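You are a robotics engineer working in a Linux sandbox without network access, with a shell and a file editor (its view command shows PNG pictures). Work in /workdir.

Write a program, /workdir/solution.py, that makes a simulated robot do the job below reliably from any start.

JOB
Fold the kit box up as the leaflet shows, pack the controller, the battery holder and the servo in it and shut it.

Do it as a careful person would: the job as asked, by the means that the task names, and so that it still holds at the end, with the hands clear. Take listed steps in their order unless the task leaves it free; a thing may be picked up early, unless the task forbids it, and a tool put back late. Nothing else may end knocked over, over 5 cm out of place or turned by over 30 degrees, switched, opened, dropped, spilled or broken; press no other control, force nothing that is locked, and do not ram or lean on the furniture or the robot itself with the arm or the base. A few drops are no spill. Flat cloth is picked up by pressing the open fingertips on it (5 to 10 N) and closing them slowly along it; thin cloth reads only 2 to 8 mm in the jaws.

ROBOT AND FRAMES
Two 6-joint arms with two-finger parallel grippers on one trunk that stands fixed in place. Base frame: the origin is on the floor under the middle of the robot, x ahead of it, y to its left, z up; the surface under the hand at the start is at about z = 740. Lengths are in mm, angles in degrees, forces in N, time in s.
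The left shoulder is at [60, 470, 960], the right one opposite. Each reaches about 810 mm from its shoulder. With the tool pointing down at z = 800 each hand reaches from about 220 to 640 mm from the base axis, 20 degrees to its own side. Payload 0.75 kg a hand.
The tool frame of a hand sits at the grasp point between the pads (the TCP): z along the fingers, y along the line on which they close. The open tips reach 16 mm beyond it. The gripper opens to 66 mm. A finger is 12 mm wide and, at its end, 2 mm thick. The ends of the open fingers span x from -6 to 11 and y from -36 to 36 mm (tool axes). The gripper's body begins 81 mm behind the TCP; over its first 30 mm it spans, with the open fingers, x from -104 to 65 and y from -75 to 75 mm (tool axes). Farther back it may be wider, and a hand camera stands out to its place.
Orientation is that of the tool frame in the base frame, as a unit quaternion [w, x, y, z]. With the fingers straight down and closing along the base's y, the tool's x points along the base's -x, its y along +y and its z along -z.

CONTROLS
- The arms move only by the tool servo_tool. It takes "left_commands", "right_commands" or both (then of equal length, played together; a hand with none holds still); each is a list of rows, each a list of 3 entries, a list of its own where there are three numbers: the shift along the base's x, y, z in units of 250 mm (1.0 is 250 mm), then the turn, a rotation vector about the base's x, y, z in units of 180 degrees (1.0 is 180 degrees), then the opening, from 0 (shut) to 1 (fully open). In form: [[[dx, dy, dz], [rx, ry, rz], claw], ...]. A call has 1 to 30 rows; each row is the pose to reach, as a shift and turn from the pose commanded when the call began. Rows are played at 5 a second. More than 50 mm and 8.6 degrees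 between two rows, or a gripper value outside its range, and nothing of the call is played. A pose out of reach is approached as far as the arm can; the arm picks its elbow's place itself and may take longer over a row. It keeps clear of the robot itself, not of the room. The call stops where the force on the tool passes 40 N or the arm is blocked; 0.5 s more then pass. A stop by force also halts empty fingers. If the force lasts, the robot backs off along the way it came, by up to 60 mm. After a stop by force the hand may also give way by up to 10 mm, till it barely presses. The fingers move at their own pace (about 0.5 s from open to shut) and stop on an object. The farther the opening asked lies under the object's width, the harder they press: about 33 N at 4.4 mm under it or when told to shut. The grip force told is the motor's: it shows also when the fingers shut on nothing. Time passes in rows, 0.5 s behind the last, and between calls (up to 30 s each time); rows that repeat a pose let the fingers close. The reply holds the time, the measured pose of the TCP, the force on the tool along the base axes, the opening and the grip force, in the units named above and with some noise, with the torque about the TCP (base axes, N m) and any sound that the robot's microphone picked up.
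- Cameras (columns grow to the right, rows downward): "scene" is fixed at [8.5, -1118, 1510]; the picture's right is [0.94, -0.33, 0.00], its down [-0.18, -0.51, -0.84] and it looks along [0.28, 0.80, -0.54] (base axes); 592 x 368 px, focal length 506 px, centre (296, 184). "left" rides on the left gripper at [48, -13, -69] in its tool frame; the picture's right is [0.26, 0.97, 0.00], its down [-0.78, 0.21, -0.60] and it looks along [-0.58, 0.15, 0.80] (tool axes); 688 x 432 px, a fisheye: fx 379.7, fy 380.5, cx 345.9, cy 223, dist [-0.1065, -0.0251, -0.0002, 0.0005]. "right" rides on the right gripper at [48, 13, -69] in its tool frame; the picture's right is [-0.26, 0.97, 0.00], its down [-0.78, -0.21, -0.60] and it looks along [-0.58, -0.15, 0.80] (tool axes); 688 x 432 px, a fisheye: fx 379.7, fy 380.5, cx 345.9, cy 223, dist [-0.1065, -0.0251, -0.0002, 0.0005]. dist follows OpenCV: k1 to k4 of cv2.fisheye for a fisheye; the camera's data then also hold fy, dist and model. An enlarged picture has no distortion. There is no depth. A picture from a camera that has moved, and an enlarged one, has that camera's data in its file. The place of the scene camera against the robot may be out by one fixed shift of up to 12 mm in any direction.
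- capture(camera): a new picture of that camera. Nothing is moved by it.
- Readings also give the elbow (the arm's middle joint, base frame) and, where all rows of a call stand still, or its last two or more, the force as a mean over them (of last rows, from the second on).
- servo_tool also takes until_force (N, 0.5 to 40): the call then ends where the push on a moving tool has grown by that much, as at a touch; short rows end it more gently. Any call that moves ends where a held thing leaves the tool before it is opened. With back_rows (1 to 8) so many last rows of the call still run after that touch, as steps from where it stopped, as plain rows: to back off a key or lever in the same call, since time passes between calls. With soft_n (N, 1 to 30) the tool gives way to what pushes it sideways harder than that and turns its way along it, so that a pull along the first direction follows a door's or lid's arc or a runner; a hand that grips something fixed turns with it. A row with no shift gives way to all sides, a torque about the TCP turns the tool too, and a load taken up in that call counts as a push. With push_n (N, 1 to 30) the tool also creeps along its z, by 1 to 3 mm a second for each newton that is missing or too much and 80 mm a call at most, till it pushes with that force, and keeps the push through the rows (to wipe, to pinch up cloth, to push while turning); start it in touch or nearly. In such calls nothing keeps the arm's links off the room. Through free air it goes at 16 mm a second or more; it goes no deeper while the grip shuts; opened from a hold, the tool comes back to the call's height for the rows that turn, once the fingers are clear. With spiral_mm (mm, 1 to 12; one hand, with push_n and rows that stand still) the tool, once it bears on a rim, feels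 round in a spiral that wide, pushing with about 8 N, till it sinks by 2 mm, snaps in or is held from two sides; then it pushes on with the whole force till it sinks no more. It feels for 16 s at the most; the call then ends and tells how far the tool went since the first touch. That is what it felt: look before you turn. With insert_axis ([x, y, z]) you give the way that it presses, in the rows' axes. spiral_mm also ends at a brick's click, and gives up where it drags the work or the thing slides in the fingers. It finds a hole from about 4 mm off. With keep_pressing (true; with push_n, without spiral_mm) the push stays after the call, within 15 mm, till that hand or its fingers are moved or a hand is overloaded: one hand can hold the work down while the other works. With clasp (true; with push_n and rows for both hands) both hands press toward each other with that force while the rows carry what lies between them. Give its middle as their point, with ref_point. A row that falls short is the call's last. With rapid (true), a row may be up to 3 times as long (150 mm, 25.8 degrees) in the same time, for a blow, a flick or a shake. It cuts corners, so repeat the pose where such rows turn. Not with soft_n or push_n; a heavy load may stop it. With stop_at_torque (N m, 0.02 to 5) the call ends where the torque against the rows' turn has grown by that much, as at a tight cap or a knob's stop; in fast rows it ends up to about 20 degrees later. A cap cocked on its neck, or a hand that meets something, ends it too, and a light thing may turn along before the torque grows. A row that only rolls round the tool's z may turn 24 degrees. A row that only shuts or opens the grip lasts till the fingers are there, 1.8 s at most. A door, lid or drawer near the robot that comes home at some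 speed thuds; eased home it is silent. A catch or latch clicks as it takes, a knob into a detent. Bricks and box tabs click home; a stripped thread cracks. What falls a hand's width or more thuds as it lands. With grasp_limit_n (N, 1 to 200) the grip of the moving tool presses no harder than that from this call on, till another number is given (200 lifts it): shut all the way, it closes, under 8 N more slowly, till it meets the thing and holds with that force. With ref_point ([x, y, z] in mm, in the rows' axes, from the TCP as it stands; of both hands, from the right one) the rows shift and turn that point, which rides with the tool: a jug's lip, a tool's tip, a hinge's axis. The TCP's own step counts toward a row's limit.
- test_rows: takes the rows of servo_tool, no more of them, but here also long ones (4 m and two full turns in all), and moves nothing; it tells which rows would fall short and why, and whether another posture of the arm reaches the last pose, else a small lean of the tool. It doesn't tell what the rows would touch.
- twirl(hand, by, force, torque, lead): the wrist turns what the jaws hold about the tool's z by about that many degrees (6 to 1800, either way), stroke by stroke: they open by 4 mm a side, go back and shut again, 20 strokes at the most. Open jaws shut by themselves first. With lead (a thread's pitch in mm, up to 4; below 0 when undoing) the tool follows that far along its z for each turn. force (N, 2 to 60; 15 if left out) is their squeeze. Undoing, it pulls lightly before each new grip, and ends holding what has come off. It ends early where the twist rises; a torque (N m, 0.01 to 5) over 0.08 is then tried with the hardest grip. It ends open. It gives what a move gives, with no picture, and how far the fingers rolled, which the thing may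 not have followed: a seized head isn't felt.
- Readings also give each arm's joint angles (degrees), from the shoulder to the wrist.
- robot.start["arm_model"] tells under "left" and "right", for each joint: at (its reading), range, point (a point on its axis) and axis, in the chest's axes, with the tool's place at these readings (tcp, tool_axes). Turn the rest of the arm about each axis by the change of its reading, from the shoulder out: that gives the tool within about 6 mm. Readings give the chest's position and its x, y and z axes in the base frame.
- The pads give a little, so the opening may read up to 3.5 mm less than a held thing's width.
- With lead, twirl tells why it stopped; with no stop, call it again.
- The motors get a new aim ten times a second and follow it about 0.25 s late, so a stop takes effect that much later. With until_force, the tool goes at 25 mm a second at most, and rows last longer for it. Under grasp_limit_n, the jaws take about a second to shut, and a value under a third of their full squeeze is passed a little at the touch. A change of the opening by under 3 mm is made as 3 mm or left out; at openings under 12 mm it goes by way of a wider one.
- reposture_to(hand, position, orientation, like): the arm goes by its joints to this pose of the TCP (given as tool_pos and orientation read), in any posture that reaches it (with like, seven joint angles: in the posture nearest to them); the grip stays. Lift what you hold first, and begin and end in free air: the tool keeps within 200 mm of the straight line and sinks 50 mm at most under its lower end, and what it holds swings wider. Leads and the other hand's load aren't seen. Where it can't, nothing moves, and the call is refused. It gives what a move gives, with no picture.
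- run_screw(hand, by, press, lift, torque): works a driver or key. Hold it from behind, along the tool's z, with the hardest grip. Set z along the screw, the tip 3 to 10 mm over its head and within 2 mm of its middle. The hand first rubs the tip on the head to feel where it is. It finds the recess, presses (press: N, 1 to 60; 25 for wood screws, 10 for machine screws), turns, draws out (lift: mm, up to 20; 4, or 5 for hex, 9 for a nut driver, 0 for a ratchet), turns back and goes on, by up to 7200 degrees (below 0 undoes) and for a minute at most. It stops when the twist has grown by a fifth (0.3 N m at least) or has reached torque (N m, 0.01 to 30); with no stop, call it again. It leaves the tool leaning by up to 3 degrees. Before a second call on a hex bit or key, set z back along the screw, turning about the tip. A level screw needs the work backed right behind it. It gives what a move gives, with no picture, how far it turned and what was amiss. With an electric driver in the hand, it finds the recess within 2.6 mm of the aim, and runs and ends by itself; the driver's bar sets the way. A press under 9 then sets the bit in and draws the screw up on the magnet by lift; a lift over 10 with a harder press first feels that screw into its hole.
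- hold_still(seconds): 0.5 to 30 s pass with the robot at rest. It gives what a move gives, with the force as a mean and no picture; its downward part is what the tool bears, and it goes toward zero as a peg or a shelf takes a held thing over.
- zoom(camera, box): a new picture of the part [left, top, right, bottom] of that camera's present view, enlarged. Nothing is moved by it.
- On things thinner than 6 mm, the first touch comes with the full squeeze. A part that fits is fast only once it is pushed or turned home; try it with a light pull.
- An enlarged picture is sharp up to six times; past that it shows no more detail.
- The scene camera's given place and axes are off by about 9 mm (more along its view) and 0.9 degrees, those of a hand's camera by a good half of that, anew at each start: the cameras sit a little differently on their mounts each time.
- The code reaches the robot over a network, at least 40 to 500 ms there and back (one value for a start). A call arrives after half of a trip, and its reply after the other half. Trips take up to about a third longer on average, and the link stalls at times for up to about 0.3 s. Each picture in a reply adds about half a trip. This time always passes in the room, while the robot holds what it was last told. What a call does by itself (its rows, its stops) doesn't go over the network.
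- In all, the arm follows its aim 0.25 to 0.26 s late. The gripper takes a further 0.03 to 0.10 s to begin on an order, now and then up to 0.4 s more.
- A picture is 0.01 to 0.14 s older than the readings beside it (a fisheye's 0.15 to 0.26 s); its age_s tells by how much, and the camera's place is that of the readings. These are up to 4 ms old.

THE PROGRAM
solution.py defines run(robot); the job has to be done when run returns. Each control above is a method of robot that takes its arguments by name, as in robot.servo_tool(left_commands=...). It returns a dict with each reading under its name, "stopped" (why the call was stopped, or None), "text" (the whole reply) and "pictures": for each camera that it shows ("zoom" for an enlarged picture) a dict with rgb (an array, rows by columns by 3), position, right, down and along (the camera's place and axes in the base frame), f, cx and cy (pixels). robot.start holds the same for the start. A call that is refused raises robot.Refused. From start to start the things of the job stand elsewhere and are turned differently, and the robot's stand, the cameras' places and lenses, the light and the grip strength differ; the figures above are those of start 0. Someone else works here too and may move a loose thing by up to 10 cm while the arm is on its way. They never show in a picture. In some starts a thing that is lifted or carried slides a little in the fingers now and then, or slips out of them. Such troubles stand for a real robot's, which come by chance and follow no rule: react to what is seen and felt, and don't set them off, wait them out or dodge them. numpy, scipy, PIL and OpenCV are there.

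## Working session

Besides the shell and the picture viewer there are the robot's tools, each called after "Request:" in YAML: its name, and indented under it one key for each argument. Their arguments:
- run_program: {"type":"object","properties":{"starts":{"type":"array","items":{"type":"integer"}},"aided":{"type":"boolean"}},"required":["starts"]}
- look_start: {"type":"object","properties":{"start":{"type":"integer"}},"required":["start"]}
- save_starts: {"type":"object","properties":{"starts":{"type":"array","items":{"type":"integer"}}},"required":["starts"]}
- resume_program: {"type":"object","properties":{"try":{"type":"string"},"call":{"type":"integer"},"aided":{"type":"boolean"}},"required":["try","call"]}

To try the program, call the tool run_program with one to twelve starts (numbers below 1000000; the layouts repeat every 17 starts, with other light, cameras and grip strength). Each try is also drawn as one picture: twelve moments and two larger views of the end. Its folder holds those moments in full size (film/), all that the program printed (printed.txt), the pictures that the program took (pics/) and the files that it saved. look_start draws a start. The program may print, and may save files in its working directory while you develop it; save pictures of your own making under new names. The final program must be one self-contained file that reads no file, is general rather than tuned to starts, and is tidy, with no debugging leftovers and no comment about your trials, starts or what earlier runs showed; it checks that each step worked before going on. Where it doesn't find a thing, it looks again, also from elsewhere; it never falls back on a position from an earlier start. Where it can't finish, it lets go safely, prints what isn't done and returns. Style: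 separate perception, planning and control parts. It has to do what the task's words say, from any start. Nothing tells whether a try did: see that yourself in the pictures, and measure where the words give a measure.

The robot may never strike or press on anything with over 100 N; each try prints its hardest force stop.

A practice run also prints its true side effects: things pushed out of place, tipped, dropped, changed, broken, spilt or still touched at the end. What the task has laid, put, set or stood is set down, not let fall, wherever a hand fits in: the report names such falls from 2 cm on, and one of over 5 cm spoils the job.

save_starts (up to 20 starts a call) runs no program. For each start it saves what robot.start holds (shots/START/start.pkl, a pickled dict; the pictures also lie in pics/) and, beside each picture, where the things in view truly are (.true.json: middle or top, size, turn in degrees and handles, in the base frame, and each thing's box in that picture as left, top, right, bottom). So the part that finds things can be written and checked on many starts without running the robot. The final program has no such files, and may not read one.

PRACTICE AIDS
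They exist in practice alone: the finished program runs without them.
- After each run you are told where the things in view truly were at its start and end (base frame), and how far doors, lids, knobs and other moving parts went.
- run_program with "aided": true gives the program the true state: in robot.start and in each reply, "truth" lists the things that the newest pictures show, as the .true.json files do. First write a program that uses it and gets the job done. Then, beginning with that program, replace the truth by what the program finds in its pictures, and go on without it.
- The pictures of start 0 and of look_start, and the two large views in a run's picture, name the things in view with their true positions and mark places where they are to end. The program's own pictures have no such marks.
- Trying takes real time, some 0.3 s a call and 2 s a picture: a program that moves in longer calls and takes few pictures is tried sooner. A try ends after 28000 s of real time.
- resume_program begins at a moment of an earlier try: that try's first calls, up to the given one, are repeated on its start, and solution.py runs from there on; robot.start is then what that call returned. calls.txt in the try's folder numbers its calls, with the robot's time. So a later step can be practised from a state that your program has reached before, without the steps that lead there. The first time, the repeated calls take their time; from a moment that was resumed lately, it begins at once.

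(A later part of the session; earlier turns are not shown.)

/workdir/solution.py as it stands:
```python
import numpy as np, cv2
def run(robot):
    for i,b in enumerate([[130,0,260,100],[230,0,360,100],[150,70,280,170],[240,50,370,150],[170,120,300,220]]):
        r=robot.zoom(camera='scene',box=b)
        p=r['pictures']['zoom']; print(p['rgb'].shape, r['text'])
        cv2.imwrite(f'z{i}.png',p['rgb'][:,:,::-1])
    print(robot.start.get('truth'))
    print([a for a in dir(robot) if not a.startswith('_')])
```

Request:
run_program:
  starts: [7]
  aided: true

```text
start 7: the program ran to its end; ended at 1 s after 5 calls; force stops 0; side effects: none; picture: runs/002_start7/film.png
truly, at the start (base frame, mm): kit box middle [351.0, -104.0, 741.0], turned 157.0 degrees; controller middle [344.0, 179.0, 750.0], turned 138.0 degrees; kit box inside top [351.0, -106.0, 743.0], turned 157.0 degrees; battery holder middle [517.0, 268.0, 750.0], turned -95.0 degrees; servo middle [356.0, 290.0, 750.0], turned -73.0 degrees; kit box right side middle [244.0, -58.0, 741.0], turned to 0.0 degrees (shut 90.0, open 0.0); kit box right front ear middle [289.0, 45.0, 741.0], turned to -0.0 degrees (shut 90.0, open 0.0); kit box front wall middle [396.0, -1.0, 741.0], turned to -0.0 degrees (shut 90.0, open 0.0); kit box right back ear middle [200.0, -160.0, 741.0], turned to 0.0 degrees (shut 90.0, open 0.0); kit box wall top middle [407.0, 25.0, 741.0], turned to -0.0 degrees (shut 90.0, open 0.0); kit box back wall middle [307.0, -207.0, 741.0], turned to -0.0 degrees (shut 90.0, open 0.0); kit box inner wall middle [419.0, 51.0, 741.0], turned to -0.0 degrees (shut 90.0, open 0.0); kit box left side middle [459.0, -151.0, 741.0], turned to 0.0 degrees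 (shut 90.0, open 0.0); kit box left front ear middle [503.0, -47.0, 741.0], turned to -0.0 degrees (shut 90.0, open 0.0); kit box left back ear middle [414.0, -253.0, 741.0], turned to 0.0 degrees (shut 90.0, open 0.0); kit box right lid wing middle [165.0, -266.0, 741.0], turned to 0.0 degrees (shut 90.0, open 0.0)
truly, at the end (base frame, mm): kit box middle [351.0, -104.0, 741.0], turned 157.0 degrees; controller middle [344.0, 179.0, 750.0], turned 138.0 degrees; kit box inside top [351.0, -106.0, 743.0], turned 157.0 degrees; battery holder middle [517.0, 268.0, 750.0], turned -95.0 degrees; servo middle [356.0, 290.0, 750.0], turned -73.0 degrees; kit box right side middle [244.0, -58.0, 741.0], turned to 0.0 degrees (shut 90.0, open 0.0); kit box right front ear middle [289.0, 45.0, 741.0], turned to -0.0 degrees (shut 90.0, open 0.0); kit box front wall middle [396.0, -1.0, 741.0], turned to -0.0 degrees (shut 90.0, open 0.0); kit box right back ear middle [200.0, -160.0, 741.0], turned to 0.0 degrees (shut 90.0, open 0.0); kit box wall top middle [407.0, 25.0, 741.0], turned to -0.0 degrees (shut 90.0, open 0.0); kit box back wall middle [307.0, -207.0, 741.0], turned to -0.0 degrees (shut 90.0, open 0.0); kit box inner wall middle [419.0, 51.0, 741.0], turned to -0.0 degrees (shut 90.0, open 0.0); kit box left side middle [459.0, -151.0, 741.0], turned to 0.0 degrees (shut 90.0, open 0.0); kit box left front ear middle [503.0, -47.0, 741.0], turned to -0.0 degrees (shut 90.0, open 0.0); kit box left back ear middle [414.0, -253.0, 741.0], turned to 0.0 degrees (shut 90.0, open 0.0); kit box right lid wing middle [165.0, -266.0, 741.0], turned to 0.0 degrees (shut 90.0, open 0.0)
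truly, parts that move: kit box right side turns from 90 (shut) to 0 (open) degrees: 0 at the start, 0 to 0 on the way, 0 at the end; kit box right front ear turns from 90 (shut) to 0 (open) degrees: -0 at the start, -0 to -0 on the way, -0 at the end; kit box front wall turns from 90 (shut) to 0 (open) degrees: -0 at the start, -0 to -0 on the way, -0 at the end; kit box right back ear turns from 90 (shut) to 0 (open) degrees: 0 at the start, 0 to 0 on the way, 0 at the end; kit box wall top turns from 90 (shut) to 0 (open) degrees: -0 at the start, -0 to -0 on the way, -0 at the end; kit box back wall turns from 90 (shut) to 0 (open) degrees: -0 at the start, -0 to -0 on the way, -0 at the end; kit box inner wall turns from 90 (shut) to 0 (open) degrees: -0 at the start, -0 to -0 on the way, -0 at the end; kit box left side turns from 90 (shut) to 0 (open) degrees: 0 at the start, 0 to 0 on the way, 0 at the end
der', 'centre': [517.0, 268.0, 750.0], 'size': [76.0, 40.0, 20.0], 'yaw': -95.0, 'tilt': 0, 'foot_top_z': [740.0, 760.0]}, {'name': 'servo', 'centre': [356.0, 290.0, 750.0], 'size': [54.0, 45.0, 20.0], 'yaw': -73.0, 'tilt': 0, 'foot_top_z': [740.0, 760.0]}, {'name': 'kit box right side', 'centre': [244.0, -58.0, 741.0], 'moves': 'turns', 'axis': [0.4, 0.92, 0.0], 'pivot': [267.0, -68.0, 741.0], 'now': 0.0, 'shut_open': [90.0, 0.0]}, {'name': 'kit box right front ear', 'centre': [289.0, 45.0, 741.0], 'handles': [[301.0, 65.0, 741.0]], 'moves': 'turns', 'axis': [0.92, -0.4, 0.0], 'pivot': [276.0, 19.0, 741.0], 'now': -0.0, 'shut_open': [90.0, 0.0]}, {'name': 'kit box front wall', 'centre': [396.0, -1.0, 741.0], 'moves': 'turns', 'axis': [0.92, -0.4, 0.0], 'pivot': [386.0, -25.0, 741.0], 'now': -0.0, 'shut_open': [90.0, 0.0]}, {'name': 'kit box right back ear', 'centre':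 [200.0, -160.0, 741.0], 'handles': [[195.0, -182.0, 741.0]], 'moves': 'turns', 'axis': [-0.92, 0.4, 0.0], 'pivot': [210.0, -134.0, 741.0], 'now': 0.0, 'shut_open': [90.0, 0.0]}, {'name': 'kit box wall top', 'centre': [407.0, 25.0, 741.0], 'moves': 'turns', 'axis': [0.92, -0.4, 0.0], 'pivot': [406.0, 22.0, 741.0], 'now': -0.0, 'shut_open': [90.0, 0.0]}, {'name': 'kit box back wall', 'centre': [307.0, -207.0, 741.0], 'moves': 'turns', 'axis': [-0.92, 0.4, 0.0], 'pivot': [317.0, -184.0, 741.0], 'now': -0.0, 'shut_open': [90.0, 0.0]}, {'name': 'kit box inner wall', 'centre': [419.0, 51.0, 741.0], 'handles': [[425.0, 67.0, 741.0]], 'moves': 'turns', 'axis': [0.92, -0.4, 0.0], 'pivot': [409.0, 28.0, 741.0], 'now': -0.0, 'shut_open': [90.0, 0.0]}, {'name': 'kit box left side', 'centre': [459.0, -151.0, 741.0], 'moves': 'turns', 'axis': [-0.4, -0.92, 0.0], 'pivot': [435.0, -141.0, 741.0], 'now': 0.0, 'shut_open': [90.0, 0.0]}, {'name': 'kit box left front ear', 'centre': [503.0, -47.0, 741.0], 'handles': [[503.0, -23.0, 741.0]], 'moves': 'turns', 'axis': [0.92, -0.4, 0.0], 'pivot': [492.0, -75.0, 741.0], 'now': -0.0, 'shut_open': [90.0, 0.0]}, {'name': 'kit box left back ear', 'centre': [414.0, -253.0, 741.0], 'handles': [[396.0, -269.0, 741.0]], 'moves': 'turns', 'axis': [-0.92, 0.4, 0.0], 'pivot': [426.0, -227.0, 741.0], 'now': 0.0, 'shut_open': [90.0, 0.0]}, {'name': 'kit box right lid wing', 'centre': [165.0, -266.0, 741.0], 'handles': [[146.0, -271.0, 741.0]], 'moves': 'turns', 'axis': [0.4, 0.92, 0.0], 'pivot': [184.0, -271.0, 741.0], 'now': 0.0, 'shut_open': [90.0, 0.0]}]
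['Refused', 'start']
```

```bash
cd /workdir; ls -R runs/002_start7; head -c 1500 runs/002_start7/printed.txt; cat runs/002_start7/calls.txt; python3 -c "
import cv2,numpy as np,glob
f=sorted(glob.glob('runs/002_start7/**/z?.png',recursive=True))
im=[cv2.imread(x) for x in f]; im.append(im[0]*0)
cv2.imwrite('/tmp/a.png',np.vstack([np.hstack(im[0:2]),np.hstack(im[2:4])]))
"
```

```text
runs/002_start7:
calls.txt
film
film.png
pics
printed.txt
solution.py
z0.png
z1.png
z2.png
z3.png
z4.png

runs/002_start7/film:
00_0s.png
01_0s.png
02_0s.png
03_0s.png
04_0s.png
05_0s.png
06_1s.png
07_1s.png
08_1s.png
09_1s.png
10_1s.png
11_1s.png

runs/002_start7/pics:
000_left.json
000_left.png
000_right.json
000_right.png
000_scene.json
000_scene.png
001_zoom.json
001_zoom.png
002_zoom.json
002_zoom.png
003_zoom.json
003_zoom.png
004_zoom.json
004_zoom.png
005_zoom.json
005_zoom.png
(368, 592, 3) 3.68 times; it has an f, cx and cy of its own
(368, 592, 3) 3.68 times; it has an f, cx and cy of its own
(368, 592, 3) 3.68 times; it has an f, cx and cy of its own
(368, 592, 3) 3.68 times; it has an f, cx and cy of its own
(368, 592, 3) 3.68 times; it has an f, cx and cy of its own
[{'name': 'kit box', 'centre': [351.0, -104.0, 741.0], 'size': [183.0, 173.0, 3.0], 'yaw': 157.0, 'tilt': 0, 'foot_top_z': [740.0, 743.0]}, {'name': 'controller', 'centre': [344.0, 179.0, 750.0], 'size': [74.0, 50.0, 20.0], 'yaw': 138.0, 'tilt': 0, 'foot_top_z': [740.0, 760.0]}, {'name': 'kit box inside', 'top': [351.0, -106.0, 743.0], 'size': [156.0, 136.0], 'yaw': 157.0}, {'name': 'battery holder', 'centre': [517.0, 268.0, 750.0], 'size': [76.0, 40.0, 20.0], 'yaw': -95.0, 'tilt': 0, 'foot_top_z': [740.0, 760.0]}, {'name': 'servo', 'centre': [356.0, 290.0, 750.0], 'size': [54.0, 45.0, 20.0], 'yaw': -73.0, 'tilt':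 0, 'foot_top_z': [740.0, 760.0]}, {'name': 'kit box right side', 'centre': [244.0, -58.0, 741.0], 'moves': 'turns', 'axis': [0.4, 0.92, 0.0], 'pivot': [267.0, -68.0, 741.0], 'now': 0.0, 'shut_open': [90.0, 0.0]}, {'name': 'kit box right front ear', 'centre': [289.0, 45.0, 741.0], 'handles': [[301.0, 65.0, 741.0]], 'moves': 'turns', 'axis': [0.92, -0.4, 0.0], 'pivot': [276.0, 19.0, 741.0], 'now': -0.0, 'shut_open': [90.0, 0.0]}, {'name': 'kit box front wall', 'centre': [396.0, -1.0, 741.0], 'moves': 'turns', 'axis': [0.92, -0.4, 0.0], 'pivot': [386.0, -25.0, 741.0], 'now':1 0.1 s zoom
2 0.2 s zoom
3 0.4 s zoom
4 0.6 s zoom
5 0.7 s zoom
```

View /tmp/a.png

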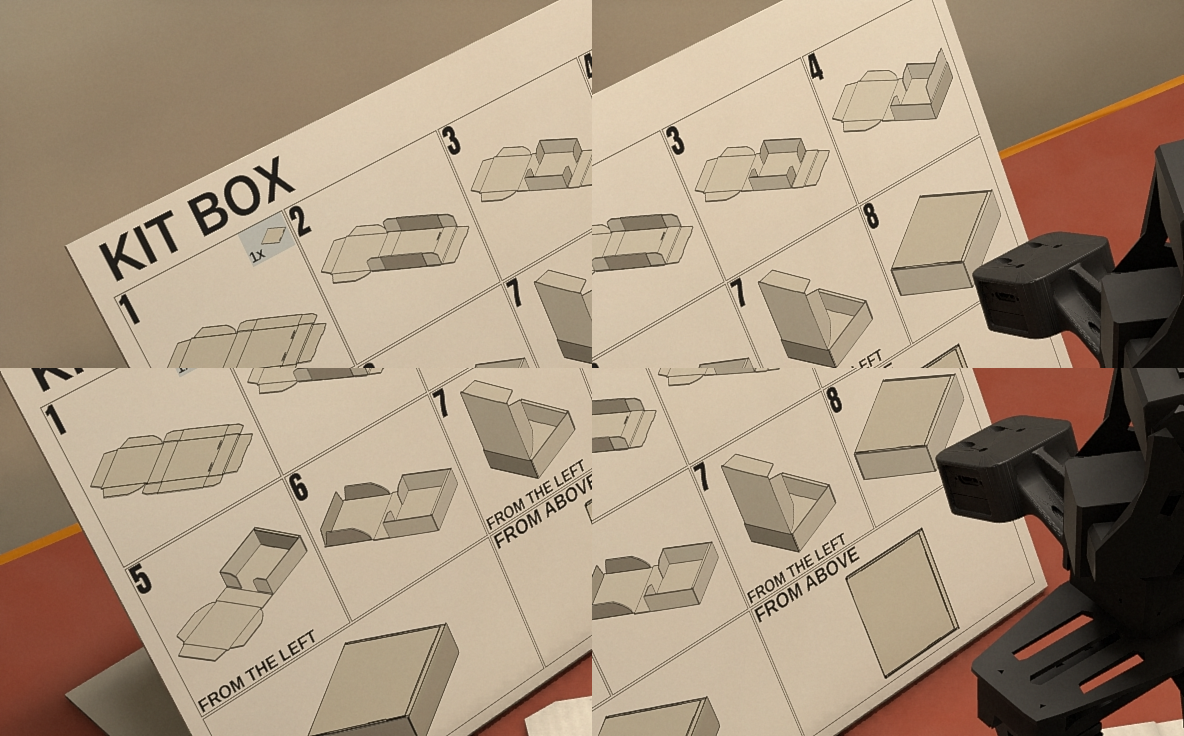

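```bash
cd /workdir; mkdir -p dev; cat > dev/lib0.py <<'E'
import numpy as np, cv2, pickle, time
from scipy.spatial.transform import Rotation as Rot
def quatR(q): return Rot.from_quat([q[1],q[2],q[3],q[0]]).as_matrix()
DOWN=np.diag([-1.,1,-1])
def Rz(a): return Rot.from_euler('z',a,degrees=True).as_matrix()
def Ry(a): return Rot.from_euler('y',a,degrees=True).as_matrix()
def Rx(a): return Rot.from_euler('x',a,degrees=True).as_matrix()
class Bot:
    def __init__(s,robot):
        s.r=robot; s.last=robot.start
        s.cmd={h:[np.array(s.last[h+'_tool_pos'],float),quatR(s.last[h+'_orientation']),s.last[h+'_gripper_width']/66] for h in('left','right')}
        for h in s.cmd: s.cmd[h][2]=float(np.clip(s.cmd[h][2],0,1))
    def go(s,step=45,astep=8,**kw):
        goals={h:kw.pop(h) for h in('left','right') if h in kw}
        n=1
        for h,(p,R,g) in goals.items():
            n=max(n,np.linalg.norm(p-s.cmd[h][0])/step,np.degrees(Rot.from_matrix(R@s.cmd[h][1].T).magnitude())/astep)
        n=int(np.ceil(n)); a={}
        for h,(p,R,g) in goals.items():
            d=(np.array(p)-s.cmd[h][0])/250; w=Rot.from_matrix(R@s.cmd[h][1].T).as_rotvec()/np.pi
            a[h+'_commands']=[[(d*(i+1)/n).tolist(),(w*(i+1)/n).tolist(),g] for i in range(n)]
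            s.cmd[h]=[np.array(p,float),R,g]
        t=time.time()
        s.last=s.r.servo_tool(**a,**kw)
        print('wall',time.time()-t)
        return s.last
E
cat dev/lib0.py > solution.py; cat >> solution.py <<'E'
def run(robot):
    b=Bot(robot)
    r=b.go(left=(np.array([400,450,1050]),DOWN,1),right=(np.array([330,-100,1000]),Ry(-40)@DOWN,1))
    print(r.keys()); print(r['text']); print(r['pictures'].keys())
    robot.capture(camera='right')
    r=b.go(right=(np.array([400,-130,950]),Rz(-20)@Ry(-25)@DOWN,1))
    r=robot.capture(camera='right'); print(r.keys(), r['text'])
    robot.zoom(camera='right',box=[200,0,500,190])
    r=b.go(right=(np.array([330,-120,950]),Ry(15)@DOWN,1))
    r=robot.capture(camera='right')
    r=b.go(right=(np.array([300,-300,950]),Ry(15)@DOWN,0))
    r=robot.capture(camera='right')
    r=b.go(right=(np.array([350,50,900]),Rz(-35)@DOWN,0))
    r=robot.capture(camera='scene')
    def zs():
        c=robot.start['pictures']['scene']; d=np.array(b.last['right_tool_pos'])+[0,0,45]-c['position']
        u=c['cx']+c['f']*d@c['right']/(d@c['along']); v=c['cy']+c['f']*d@c['down']/(d@c['along'])
        robot.zoom(camera='scene',box=[int(u-80),int(v-50),int(u+80),int(v+50)]); print(b.last['text'])
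    zs()
    r=b.go(right=(np.array([350,50,900]),Rz(-35)@DOWN,1)); zs()
    r=b.go(right=(np.array([350,50,900]),Rz(55)@DOWN,0)); zs()
    r=b.go(right=(np.array([350,50,900]),Rz(55)@DOWN,1)); zs()
E
```

```text
(no output)
```

Request:
run_program:
  starts: [7]
  aided: true

```text
start 7: the program ran to its end; ended at 16 s after 18 calls; force stops 0; side effects: none; picture: runs/003_start7/film.png
truly, at the start (base frame, mm): kit box middle [351.0, -104.0, 741.0], turned 157.0 degrees; controller middle [344.0, 179.0, 750.0], turned 138.0 degrees; kit box inside top [351.0, -106.0, 743.0], turned 157.0 degrees; battery holder middle [517.0, 268.0, 750.0], turned -95.0 degrees; servo middle [356.0, 290.0, 750.0], turned -73.0 degrees; kit box right side middle [244.0, -58.0, 741.0], turned to 0.0 degrees (shut 90.0, open 0.0); kit box right front ear middle [289.0, 45.0, 741.0], turned to -0.0 degrees (shut 90.0, open 0.0); kit box front wall middle [396.0, -1.0, 741.0], turned to -0.0 degrees (shut 90.0, open 0.0); kit box right back ear middle [200.0, -160.0, 741.0], turned to 0.0 degrees (shut 90.0, open 0.0); kit box wall top middle [407.0, 25.0, 741.0], turned to -0.0 degrees (shut 90.0, open 0.0); kit box back wall middle [307.0, -207.0, 741.0], turned to -0.0 degrees (shut 90.0, open 0.0); kit box inner wall middle [419.0, 51.0, 741.0], turned to -0.0 degrees (shut 90.0, open 0.0); kit box left side middle [459.0, -151.0, 741.0], turned to 0.0 degrees (shut 90.0, open 0.0); kit box left front ear middle [503.0, -47.0, 741.0], turned to -0.0 degrees (shut 90.0, open 0.0); kit box left back ear middle [414.0, -253.0, 741.0], turned to 0.0 degrees (shut 90.0, open 0.0); kit box right lid wing middle [165.0, -266.0, 741.0], turned to 0.0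 degrees (shut 90.0, open 0.0)
truly, at the end (base frame, mm): kit box middle [351.0, -104.0, 741.0], turned 157.0 degrees; controller middle [344.0, 179.0, 750.0], turned 138.0 degrees; kit box inside top [351.0, -106.0, 743.0], turned 157.0 degrees; battery holder middle [517.0, 268.0, 750.0], turned -95.0 degrees; servo middle [356.0, 290.0, 750.0], turned -73.0 degrees; kit box front wall middle [396.0, -1.0, 741.0], turned to -0.0 degrees (shut 90.0, open 0.0); kit box wall top middle [407.0, 25.0, 741.0], turned to -0.0 degrees (shut 90.0, open 0.0); kit box right front ear middle [289.0, 45.0, 741.0], turned to -0.0 degrees (shut 90.0, open 0.0); kit box inner wall middle [419.0, 51.0, 741.0], turned to -0.0 degrees (shut 90.0, open 0.0); kit box right side middle [244.0, -58.0, 741.0], turned to 0.0 degrees (shut 90.0, open 0.0); kit box left front ear middle [503.0, -47.0, 741.0], turned to -0.0 degrees (shut 90.0, open 0.0); kit box left side middle [459.0, -151.0, 741.0], turned to 0.0 degrees (shut 90.0, open 0.0); kit box right back ear middle [200.0, -160.0, 741.0], turned to 0.0 degrees (shut 90.0, open 0.0); kit box back wall middle [307.0, -207.0, 741.0], turned to -0.0 degrees (shut 90.0, open 0.0); leaflet middle [640.0, -38.0, 873.0], turned -81.0 degrees; kit box left back ear middle [414.0, -253.0, 741.0], turned to 0.0 degrees (shut 90.0, open 0.0)
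truly, parts that move: kit box right side turns from 90 (shut) to 0 (open) degrees: 0 at the start, 0 to 0 on the way, 0 at the end; kit box right front ear turns from 90 (shut) to 0 (open) degrees: -0 at the start, -0 to -0 on the way, -0 at the end; kit box front wall turns from 90 (shut) to 0 (open) degrees: -0 at the start, -0 to -0 on the way, -0 at the end; kit box right back ear turns from 90 (shut) to 0 (open) degrees: 0 at the start, 0 to 0 on the way, 0 at the end; kit box wall top turns from 90 (shut) to 0 (open) degrees: -0 at the start, -0 to -0 on the way, -0 at the end; kit box back wall turns from 90 (shut) to 0 (open) degrees: -0 at the start, -0 to -0 on the way, -0 at the end; kit box inner wall turns from 90 (shut) to 0 (open) degrees: -0 at the start, -0 to -0 on the way, -0 at the end; kit box left side turns from 90 (shut) to 0 (open) degrees: 0 at the start, 0 to 0 on the way, 0 at the end
_mean force: [5.66, -0.97, -3.06]
left_ft_torque: [0.01, -0.25, 0.0]
left_gripper_width: 66.0
left_finger_force: 0.0
left_joint angles: [3.1, -2.4, 0.0, 95.7, 0.5, 87.8, 3.0]
left_elbow: [107.0, 467.0, 1262.0]
right_tool_pos: [349.7, 43.5, 902.0]
right_orientation: [0.003, 0.297, 0.955, 0.002]
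right_force: [-5.3, -10.7, 1.1]
right_mean force: [-5.81, -11.34, 0.34]
right_ft_torque: [0.37, -0.08, 0.0]
right_gripper_width: 65.8
right_finger_force: 0.1
right_joint angles: [60.6, 63.4, 0.0, 15.0, -0.2, 101.4, 95.0]
right_elbow: [204.9, -213.0, 1041.1]
right joints allow a turn about the tool's z of: [80.0, -270.0]
chest position: [0.1, -0.2, 959.8]
chest axes: [[1.0, 0.0, 0.0], [0.0, 1.0, 0.0], [0.0, 0.0, 1.0]]
wall 2.7681119441986084
t: 14.2
left_tool_pos: [402.1, 449.7, 1046.1]
left_orientation: [-0.009, 0.001, 1.0, -0.004]
left_force: [5.6, -0.8, -1.4]
left_ft_torque: [0.05, -0.2, 0.02]
left_gripper_width: 66.0
left_finger_force: 0.0
left_joint angles: [3.1, -2.5, 0.0, 95.6, 0.5, 87.8, 3.0]
left_elbow: [106.2, 467.0, 1261.8]
right_tool_pos: [346.8, 42.6, 900.3]
right_orientation: [-0.009, -0.435, 0.9, 0.005]
right_force: [-3.9, -6.6, 1.3]
right_ft_torque: [0.36, -0.12, -0.02]
right_gripper_width: 0.0
right_finger_force: 24.5
right_joint angles: [60.4, 64.1, 0.0, 13.9, 1.1, 102.6, 9.1]
right_elbow: [206.2, -213.1, 1038.1]
right hand out of reach, approached as far as the arm can: row 12 (row 12: the arm is stretched; short by 2.0 mm and 4.0 degrees)
right joints allow a turn about the tool's z of: [160.0, -180.0]
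chest position: [0.1, -0.2, 959.8]
chest axes: [[1.0, 0.0, 0.0], [0.0, 1.0, 0.0], [0.0, 0.0, 1.0]]
wall 0.8355212211608887
t: 15.5
left_tool_pos: [402.1, 449.7, 1046.3]
left_orientation: [-0.008, 0.001, 1.0, -0.004]
left_force: [5.9, -0.7, -2.1]
left_mean force: [5.67, -0.73, -2.43]
left_ft_torque: [0.02, -0.19, 0.04]
left_gripper_width: 66.0
left_finger_force: 0.0
left_joint angles: [3.1, -2.5, 0.0, 95.6, 0.5, 87.8, 3.0]
left_elbow: [106.2, 467.0, 1261.8]
right_tool_pos: [346.6, 42.0, 896.7]
right_orientation: [-0.012, -0.437, 0.9, 0.003]
right_force: [0.9, 1.4, 0.5]
right_mean force: [-0.47, -0.55, 1.81]
right_ft_torque: [-0.28, 0.27, -0.01]
right_gripper_width: 66.0
right_finger_force: 0.1
right_joint angles: [60.4, 65.4, 0.0, 11.9, 1.1, 103.6, 8.8]
right_elbow: [207.2, -211.0, 1031.0]
right joints allow a turn about the tool's z of: [160.0, -180.0]
chest position: [0.1, -0.2, 959.8]
chest axes: [[1.0, 0.0, 0.0], [0.0, 1.0, 0.0], [0.0, 0.0, 1.0]]
```

```bash
cd /workdir; ls runs/003_start7/pics | grep png | tr '\n' ' '; head -c 1800 runs/003_start7/printed.txt; grep wall runs/003_start7/printed.txt | cut -c1-100; cat runs/003_start7/calls.txt; cat > dev/mont.py <<'E'
import sys,cv2,numpy as np
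cols=int(sys.argv[1]); sc=float(sys.argv[2]); ims=[cv2.imread(f) for f in sys.argv[3:]]
h=max(i.shape[0] for i in ims); w=max(i.shape[1] for i in ims); o=[]
for i,f in zip(ims,sys.argv[3:]):
    c=np.zeros((h,w,3),np.uint8); c[:i.shape[0],:i.shape[1]]=i
    c=cv2.resize(c,None,fx=sc,fy=sc,interpolation=cv2.INTER_AREA if sc<1 else cv2.INTER_CUBIC)
    cv2.putText(c,f.split('/')[-1][:-4],(3,14),0,0.5,(0,255,255),1); o.append(c)
while len(o)%cols: o.append(o[0]*0)
cv2.imwrite('/tmp/a.png',np.vstack([np.hstack(o[i:i+cols]) for i in range(0,len(o),cols)]))
E
```

```text
000_left.png 000_right.png 000_scene.png 002_right.png 004_right.png 005_zoom.png 008_right.png 010_right.png 012_scene.png 013_zoom.png 015_zoom.png 017_zoom.png 020_zoom.png wall 1.55157470703125
dict_keys(['stopped', 'text', 't', 'left_tool_pos', 'left_orientation', 'left_force', 'left_ft_torque', 'left_gripper_width', 'left_finger_force', 'left_joint angles', 'left_elbow', 'right_tool_pos', 'right_orientation', 'right_force', 'right_ft_torque', 'right_gripper_width', 'right_finger_force', 'right_joint angles', 'right_elbow', "left joints allow a turn about the tool's z of", "right joints allow a turn about the tool's z of", 'chest position', 'chest axes', 'truth', 'pictures'])
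t: 1.8
left_tool_pos: [402.1, 448.7, 1042.6]
left_orientation: [-0.012, 0.002, 1.0, -0.003]
left_force: [3.7, -1.5, -7.1]
left_ft_torque: [0.02, -0.37, 0.03]
left_gripper_width: 66.0
left_finger_force: 0.1
left_joint angles: [3.3, -2.2, 0.0, 95.9, 0.4, 87.6, 3.1]
left_elbow: [108.1, 467.1, 1262.1]
right_tool_pos: [331.2, -98.6, 991.8]
right_orientation: [0.334, -0.008, 0.942, -0.01]
right_force: [6.4, 15.8, 0.7]
right_ft_torque: [-0.27, 0.12, -0.22]
right_gripper_width: 66.0
right_finger_force: 0.0
right_joint angles: [68.8, 11.3, 0.0, 97.3, -41.5, 63.1, 84.5]
right_elbow: [102.1, -361.1, 1243.1]
left joints allow a turn about the tool's z of: [170.0, -170.0]
right joints allow a turn about the tool's z of: [90.0, -260.0]
chest position: [0.1, -0.2, 959.8]
chest axes: [[1.0, 0.0, 0.0], [0.0, 1.0, 0.0], [0.0, 0.0, 1.0]]
dict_keys([])
wall 1.2429893016815186
dict_keys(['stopped', 'text', 'taken', 'truth', 'pictures']) taken
wall 1.5248267650604248
wall 1.4490950107574463
wall 2.037290573120117
t: 9.6
left_tool_pos: [402.1, 449.4, 1045.1]
left_orientation: [-0.01, 0.001, 1.0, -0.004]
left_force: [5.1, -1.1, -3.5]
left_ft_torque: [0.02, -0.27, 0.02]
left_gripper_width: 66.0
left_finger_force: 0.0
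left_joint angles: [3.1, -2.4, 0.0, 95.7, 0.5, 87.8, 3.0]
left_elbow: [107wall 1.55157470703125
wall 1.2429893016815186
wall 1.5248267650604248
wall 1.4490950107574463
wall 2.037290573120117
wall 1.0046439170837402
wall 2.7681119441986084
wall 0.8355212211608887
1 1.8 s servo_tool
2 1.9 s capture
3 3.4 s servo_tool
4 3.4 s capture
5 3.6 s zoom
6 5.4 s servo_tool
7 5.5 s capture
8 7.2 s servo_tool
9 7.2 s capture
10 9.6 s servo_tool
11 9.7 s capture
12 9.8 s zoom
13 11.0 s servo_tool
14 11.2 s zoom
15 14.2 s servo_tool
16 14.3 s zoom
17 15.5 s servo_tool
18 15.6 s zoom
```

```bash
cd /workdir/runs/003_start7/pics; python3 /workdir/dev/mont.py 2 1 002_right.png 004_right.png 005_zoom.png 010_right.png; cp /tmp/a.png /tmp/b.png;  python3 /workdir/dev/mont.py 2 1.2 013_zoom.png 015_zoom.png 017_zoom.png 020_zoom.png; python3 -c "
import cv2,numpy as np
a=cv2.imread('/tmp/a.png'); cv2.imwrite('/tmp/a.png',(255*(a/255.)**0.6).astype(np.uint8))"
```

```text
(no output)
```

View /tmp/b.png

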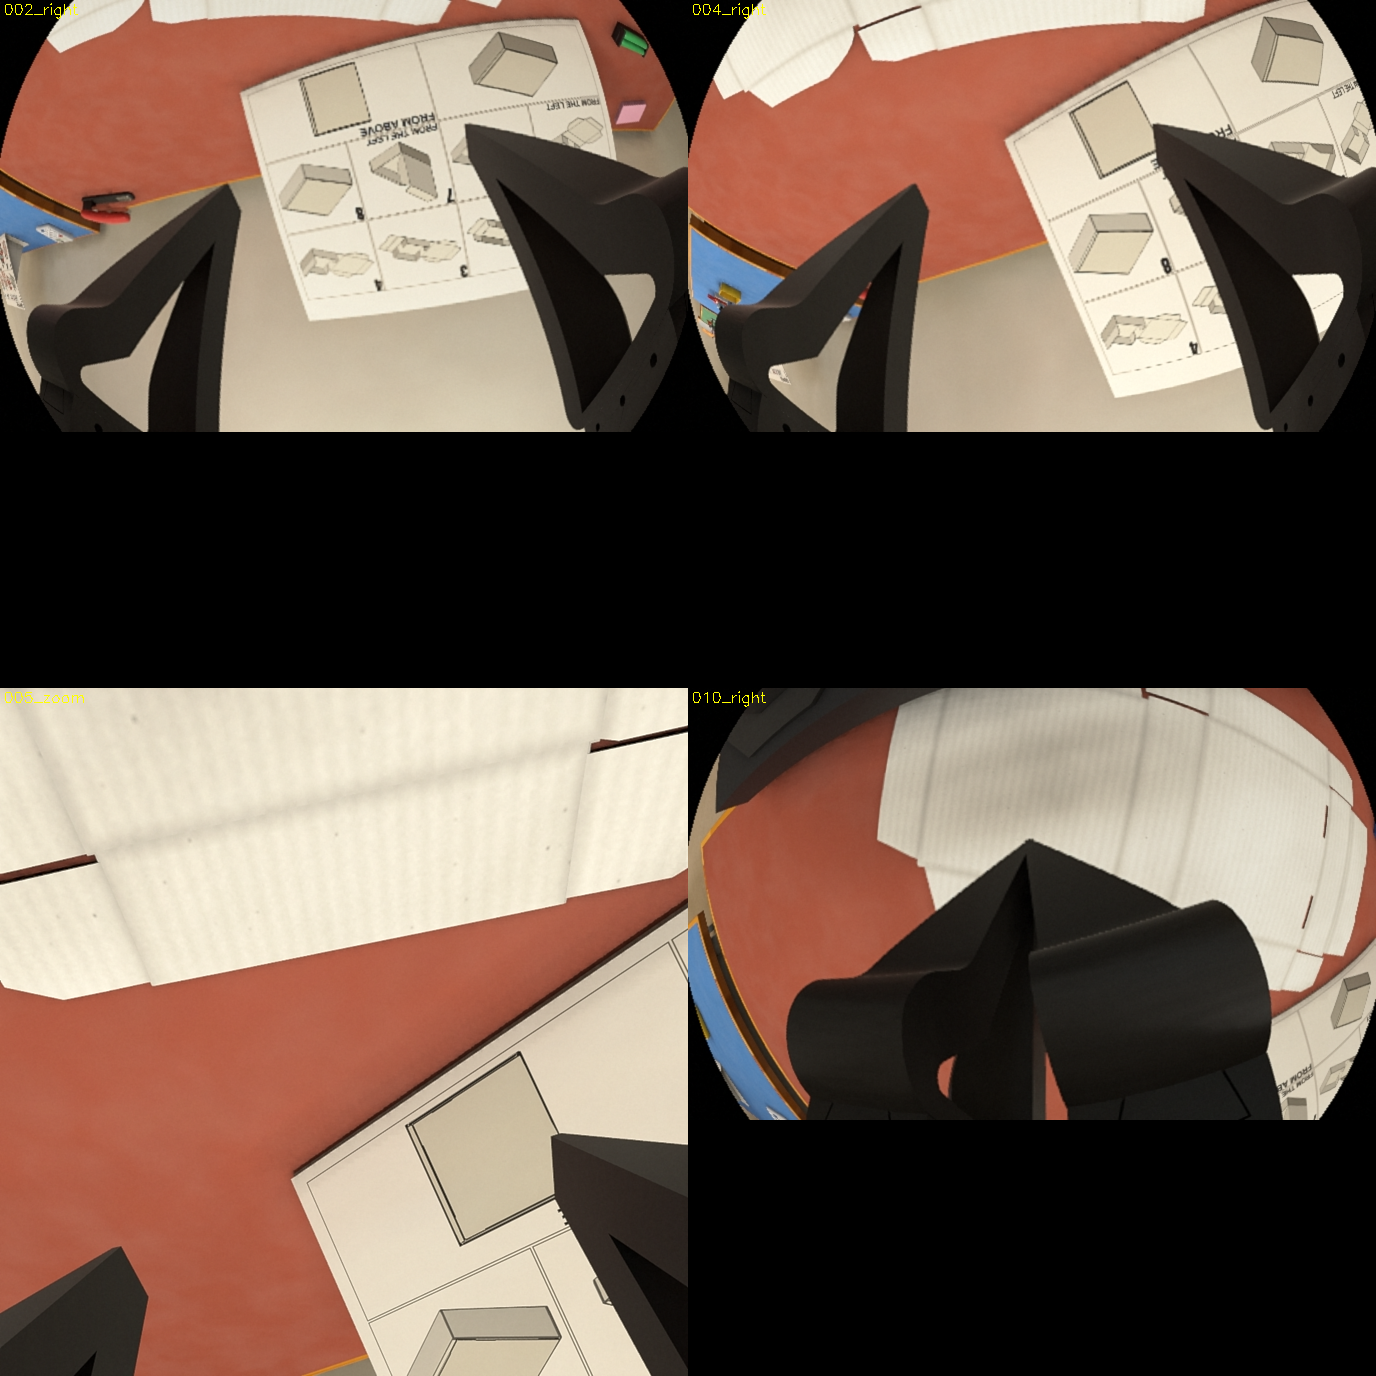

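View /tmp/a.png

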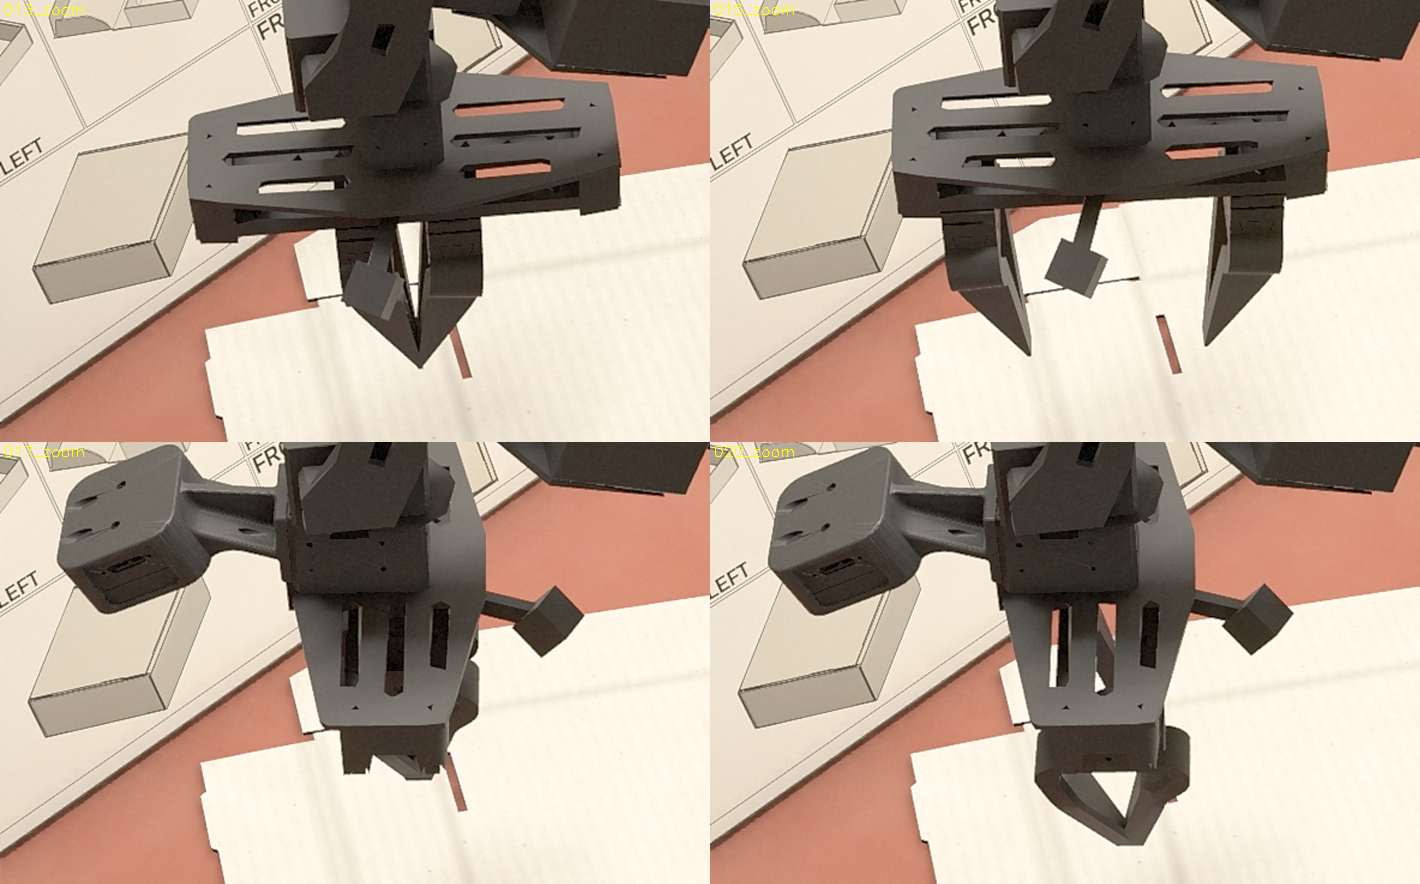

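```bash
cd /workdir; cat > dev/geo.py <<'E'
import json,pickle,numpy as np,cv2,collections
acc=collections.defaultdict(list)
for s in range(17):
    th={}
    for c in ['scene','left','right']:
        for t in json.load(open(f'shots/{s}/pics/000_{c}.true.json'))['things']: th[t['name']]=t
    c=np.array(th['kit box']['centre'])
    d=sum(np.array(th['kit box left '+k]['centre'])-np.array(th['kit box right '+k]['centre']) for k in['side','front ear','back ear'] if 'kit box left '+k in th and 'kit box right '+k in th)
    a=np.arctan2(d[1],d[0]); R=np.array([[np.cos(a),-np.sin(a),0],[np.sin(a),np.cos(a),0],[0,0,1]])
    for n,t in th.items():
        if 'pivot' in t:
            acc[n,'c'].append((np.array(t['centre'])-c)@R); acc[n,'p'].append((np.array(t['pivot'])-c)@R)
            if 'handles' in t: acc[n,'h'].append((np.array(t['handles'][0])-c)@R)
    if 'leaflet' in th: print(th['leaflet'])
for k in sorted(acc): print(k,len(acc[k]),np.mean(acc[k],0).round(1),np.std(acc[k],0).round(1)[:2])
E
python3 dev/geo.py
cat dev/lib0.py > solution.py; cat >> solution.py <<'E'
def run(robot):
    b=Bot(robot)
    r=b.go(left=(np.array([400,450,1050]),DOWN,1),right=(np.array([250,-60,1150]),DOWN,1))
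    for y in (150,210,270):
        for x in (175,250,325):
            robot.zoom(camera='scene',box=[x,y,x+120,y+75])
    robot.zoom(camera='scene',box=[150,155,460,350])
E
```

```text
{'name': 'leaflet', 'centre': [685.0, -209.0, 873.0], 'size': [420.0, 193.0, 265.0], 'yaw': -79.0, 'tilt': 0, 'foot_top_z': [740.0, 1005.0], 'box': [288, 101, 651, 511]}
('kit box back wall', 'c') 17 [-1.000e-01 -1.121e+02  0.000e+00] [0.5 0.4]
('kit box back wall', 'p') 17 [ -0.1 -86.5   0. ] [0.5 0.4]
('kit box front wall', 'c') 17 [-1.000e-01  1.123e+02  0.000e+00] [0.4 0.3]
('kit box front wall', 'p') 17 [-0.1 86.7  0. ] [0.5 0.4]
('kit box inner wall', 'c') 16 [-1.000e-01  1.697e+02  0.000e+00] [0.5 0.3]
('kit box inner wall', 'h') 16 [ -0.3 186.7   0. ] [0.4 0.3]
('kit box inner wall', 'p') 16 [-1.000e-01  1.445e+02  0.000e+00] [0.5 0.4]
('kit box left back ear', 'c') 16 [ 116.8 -111.7    0. ] [0.4 0.4]
('kit box left back ear', 'h') 16 [ 106.6 -133.7    0. ] [0.4 0.5]
('kit box left back ear', 'p') 16 [117.6 -83.2   0. ] [0.4 0.3]
('kit box left front ear', 'c') 13 [116.7 112.7   0. ] [0.5 0.3]
('kit box left front ear', 'h') 13 [106.6 135.4   0. ] [0.5 0.4]
('kit box left front ear', 'p') 13 [117.7  83.3   0. ] [0.4 0.5]
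('kit box left lid wing', 'c') 1 [ 106.6 -222.6    0. ] [0. 0.]
('kit box left lid wing', 'h') 1 [ 121.9 -234.2    0. ] [0. 0.]
('kit box left lid wing', 'p') 1 [  86.5 -219.8    0. ] [0. 0.]
('kit box left side', 'c') 17 [1.17e+02 1.00e-01 0.00e+00] [0.4 0.4]
('kit box left side', 'p') 17 [91.3  0.1  0. ] [0.5 0.5]
('kit box lid', 'c') 14 [-2.000e-01 -2.192e+02  0.000e+00] [0.5 0.4]
('kit box lid', 'p') 14 [  -0.2 -137.7    0. ] [0.3 0.4]
('kit box lid flap', 'c') 1 [   0.  -322.1    0. ] [0. 0.]
('kit box lid flap', 'h') 1 [-3.000e-01 -3.355e+02  0.000e+00] [0. 0.]
('kit box lid flap', 'p') 1 [ 2.000e-01 -3.006e+02  0.000e+00] [0. 0.]
('kit box right back ear', 'c') 17 [-117.2 -111.6    0. ] [0.5 0.4]
('kit box right back ear', 'h') 17 [-112.9 -133.6    0. ] [0.4 0.4]
('kit box right back ear', 'p') 17 [-117.9  -83.     0. ] [0.4 0.3]
('kit box right front ear', 'c') 16 [-117.   112.6    0. ] [0.4 0.3]
('kit box right front ear', 'h') 16 [-113.1  135.2    0. ] [0.3 0.4]
('kit box right front ear', 'p') 16 [-117.9   83.3    0. ] [0.4 0.4]
('kit box right lid wing', 'c') 8 [-107.  -222.6    0. ] [0.6 0.4]
('kit box right lid wing', 'h') 8 [-122.2 -234.4    0. ] [0.6 0.4]
('kit box right lid wing', 'p') 8 [ -87.1 -219.3    0. ] [0.4 0.4]
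('kit box right side', 'c') 17 [-1.172e+02  1.000e-01  0.000e+00] [0.4 0.4]
('kit box right side', 'p') 17 [-91.7   0.1   0. ] [0.3 0.5]
('kit box wall top', 'c') 16 [ -0.2 141.4   0. ] [0.3 0.4]
('kit box wall top', 'p') 16 [  0.  137.6   0. ] [0.4 0.4]
```

Request:
run_program:
  starts: [4]
  aided: true

```text
start 4: the program ran to its end; ended at 4 s after 11 calls; force stops 0; side effects: none; picture: runs/004_start4/film.png
truly, at the start (base frame, mm): kit box middle [364.0, -172.0, 741.0], turned -146.0 degrees; controller middle [549.0, 128.0, 750.0], turned 94.0 degrees; kit box inside top [365.0, -173.0, 743.0], turned -146.0 degrees; battery holder middle [304.0, 231.0, 750.0], turned -88.0 degrees; servo middle [428.0, 54.0, 750.0], turned -2.0 degrees; kit box front wall middle [301.0, -79.0, 741.0], turned to -0.0 degrees (shut 90.0, open 0.0); kit box wall top middle [285.0, -55.0, 741.0], turned to -0.0 degrees (shut 90.0, open 0.0); kit box inner wall middle [269.0, -31.0, 741.0], turned to -0.0 degrees (shut 90.0, open 0.0); kit box right side middle [267.0, -237.0, 741.0], turned to 0.0 degrees (shut 90.0, open 0.0); kit box right front ear middle [204.0, -144.0, 741.0], turned to -0.0 degrees (shut 90.0, open 0.0); kit box left side middle [461.0, -106.0, 741.0], turned to 0.0 degrees (shut 90.0, open 0.0); kit box left front ear middle [398.0, -13.0, 741.0], turned to -0.0 degrees (shut 90.0, open 0.0); kit box back wall middle [427.0, -265.0, 741.0], turned to -0.0 degrees (shut 90.0, open 0.0); kit box right back ear middle [329.0, -330.0, 741.0], turned to 0.0 degrees (shut 90.0, open 0.0); kit box left back ear middle [523.0, -199.0, 741.0], turned to 0.0 degrees (shut 90.0, open 0.0); kit box lid middle [487.0, -353.0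, 741.0], turned to 0.0 degrees (shut 90.0, open 0.0)
truly, at the end (base frame, mm): kit box middle [364.0, -172.0, 741.0], turned -146.0 degrees; controller middle [549.0, 128.0, 750.0], turned 94.0 degrees; kit box inside top [365.0, -173.0, 743.0], turned -146.0 degrees; battery holder middle [304.0, 231.0, 750.0], turned -88.0 degrees; servo middle [428.0, 54.0, 750.0], turned -2.0 degrees; kit box inner wall middle [269.0, -31.0, 741.0], turned to -0.0 degrees (shut 90.0, open 0.0); kit box wall top middle [285.0, -55.0, 741.0], turned to -0.0 degrees (shut 90.0, open 0.0); kit box front wall middle [301.0, -79.0, 741.0], turned to -0.0 degrees (shut 90.0, open 0.0); kit box right front ear middle [204.0, -144.0, 741.0], turned to -0.0 degrees (shut 90.0, open 0.0); kit box left front ear middle [398.0, -13.0, 741.0], turned to -0.0 degrees (shut 90.0, open 0.0)
truly, parts that move: kit box front wall turns from 90 (shut) to 0 (open) degrees: -0 at the start, -0 to -0 on the way, -0 at the end; kit box wall top turns from 90 (shut) to 0 (open) degrees: -0 at the start, -0 to -0 on the way, -0 at the end; kit box inner wall turns from 90 (shut) to 0 (open) degrees: -0 at the start, -0 to -0 on the way, -0 at the end; kit box right side turns from 90 (shut) to 0 (open) degrees: 0 at the start, 0 to 0 on the way, 0 at the end; kit box right front ear turns from 90 (shut) to 0 (open) degrees: -0 at the start, -0 to -0 on the way, -0 at the end; kit box left side turns from 90 (shut) to 0 (open) degrees: 0 at the start, 0 to 0 on the way, 0 at the end; kit box left front ear turns from 90 (shut) to 0 (open) degrees: -0 at the start, -0 to -0 on the way, -0 at the end; kit box back wall turns from 90 (shut) to 0 (open) degrees: -0 at the start, -0 to -0 on the way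, -0 at the end
wall 1.7384562492370605
```

```bash
cd /workdir; cat > dev/ortho0.py <<'E'
import json,glob,numpy as np,cv2
a=np.radians(34.1); R=np.array([[np.cos(a),-np.sin(a),0],[np.sin(a),np.cos(a),0],[0,0,1]]); c=np.array([364,-171.7,743])
S=2.5
vs=np.arange(220,-370,-1/S); us=np.arange(170,-170,-1/S)
V,U=np.meshgrid(vs,us); P=np.stack([U,V,0*U],-1)@R.T+c
out=np.zeros(P.shape,np.uint8)
fs=sorted(glob.glob('runs/004_start4/pics/*zoom.json')); 
for f in fs[-1:]+fs[:-1]:
    k=json.load(open(f)); im=cv2.imread(f[:-4]+'png'); d=P-k['position']; z=d@k['along']
    x=(k['cx']+k['f']*(d@k['right'])/z-.5).astype('f'); y=(k['cy']+k['f']*(d@k['down'])/z-.5).astype('f')
    m=(x>1)&(x<590)&(y>1)&(y<366)
    out[m]=cv2.remap(im,x,y,cv2.INTER_CUBIC)[m]
print(k)
cv2.imwrite('dev/ortho4.png',out)
cv2.imwrite('/tmp/a.png',(255*(out/255.)**2).astype(np.uint8))
E
python3 dev/ortho0.py
```

```text
{'position': [277.8, -823.8, 1476.7], 'right': [0.9784, -0.2069, 0.0], 'down': [-0.1402, -0.6629, -0.7355], 'along': [0.1521, 0.7195, -0.6776], 'f': 2082.3, 'cx': -140.7, 'cy': -422.0, 'age_s': 0.035}
```

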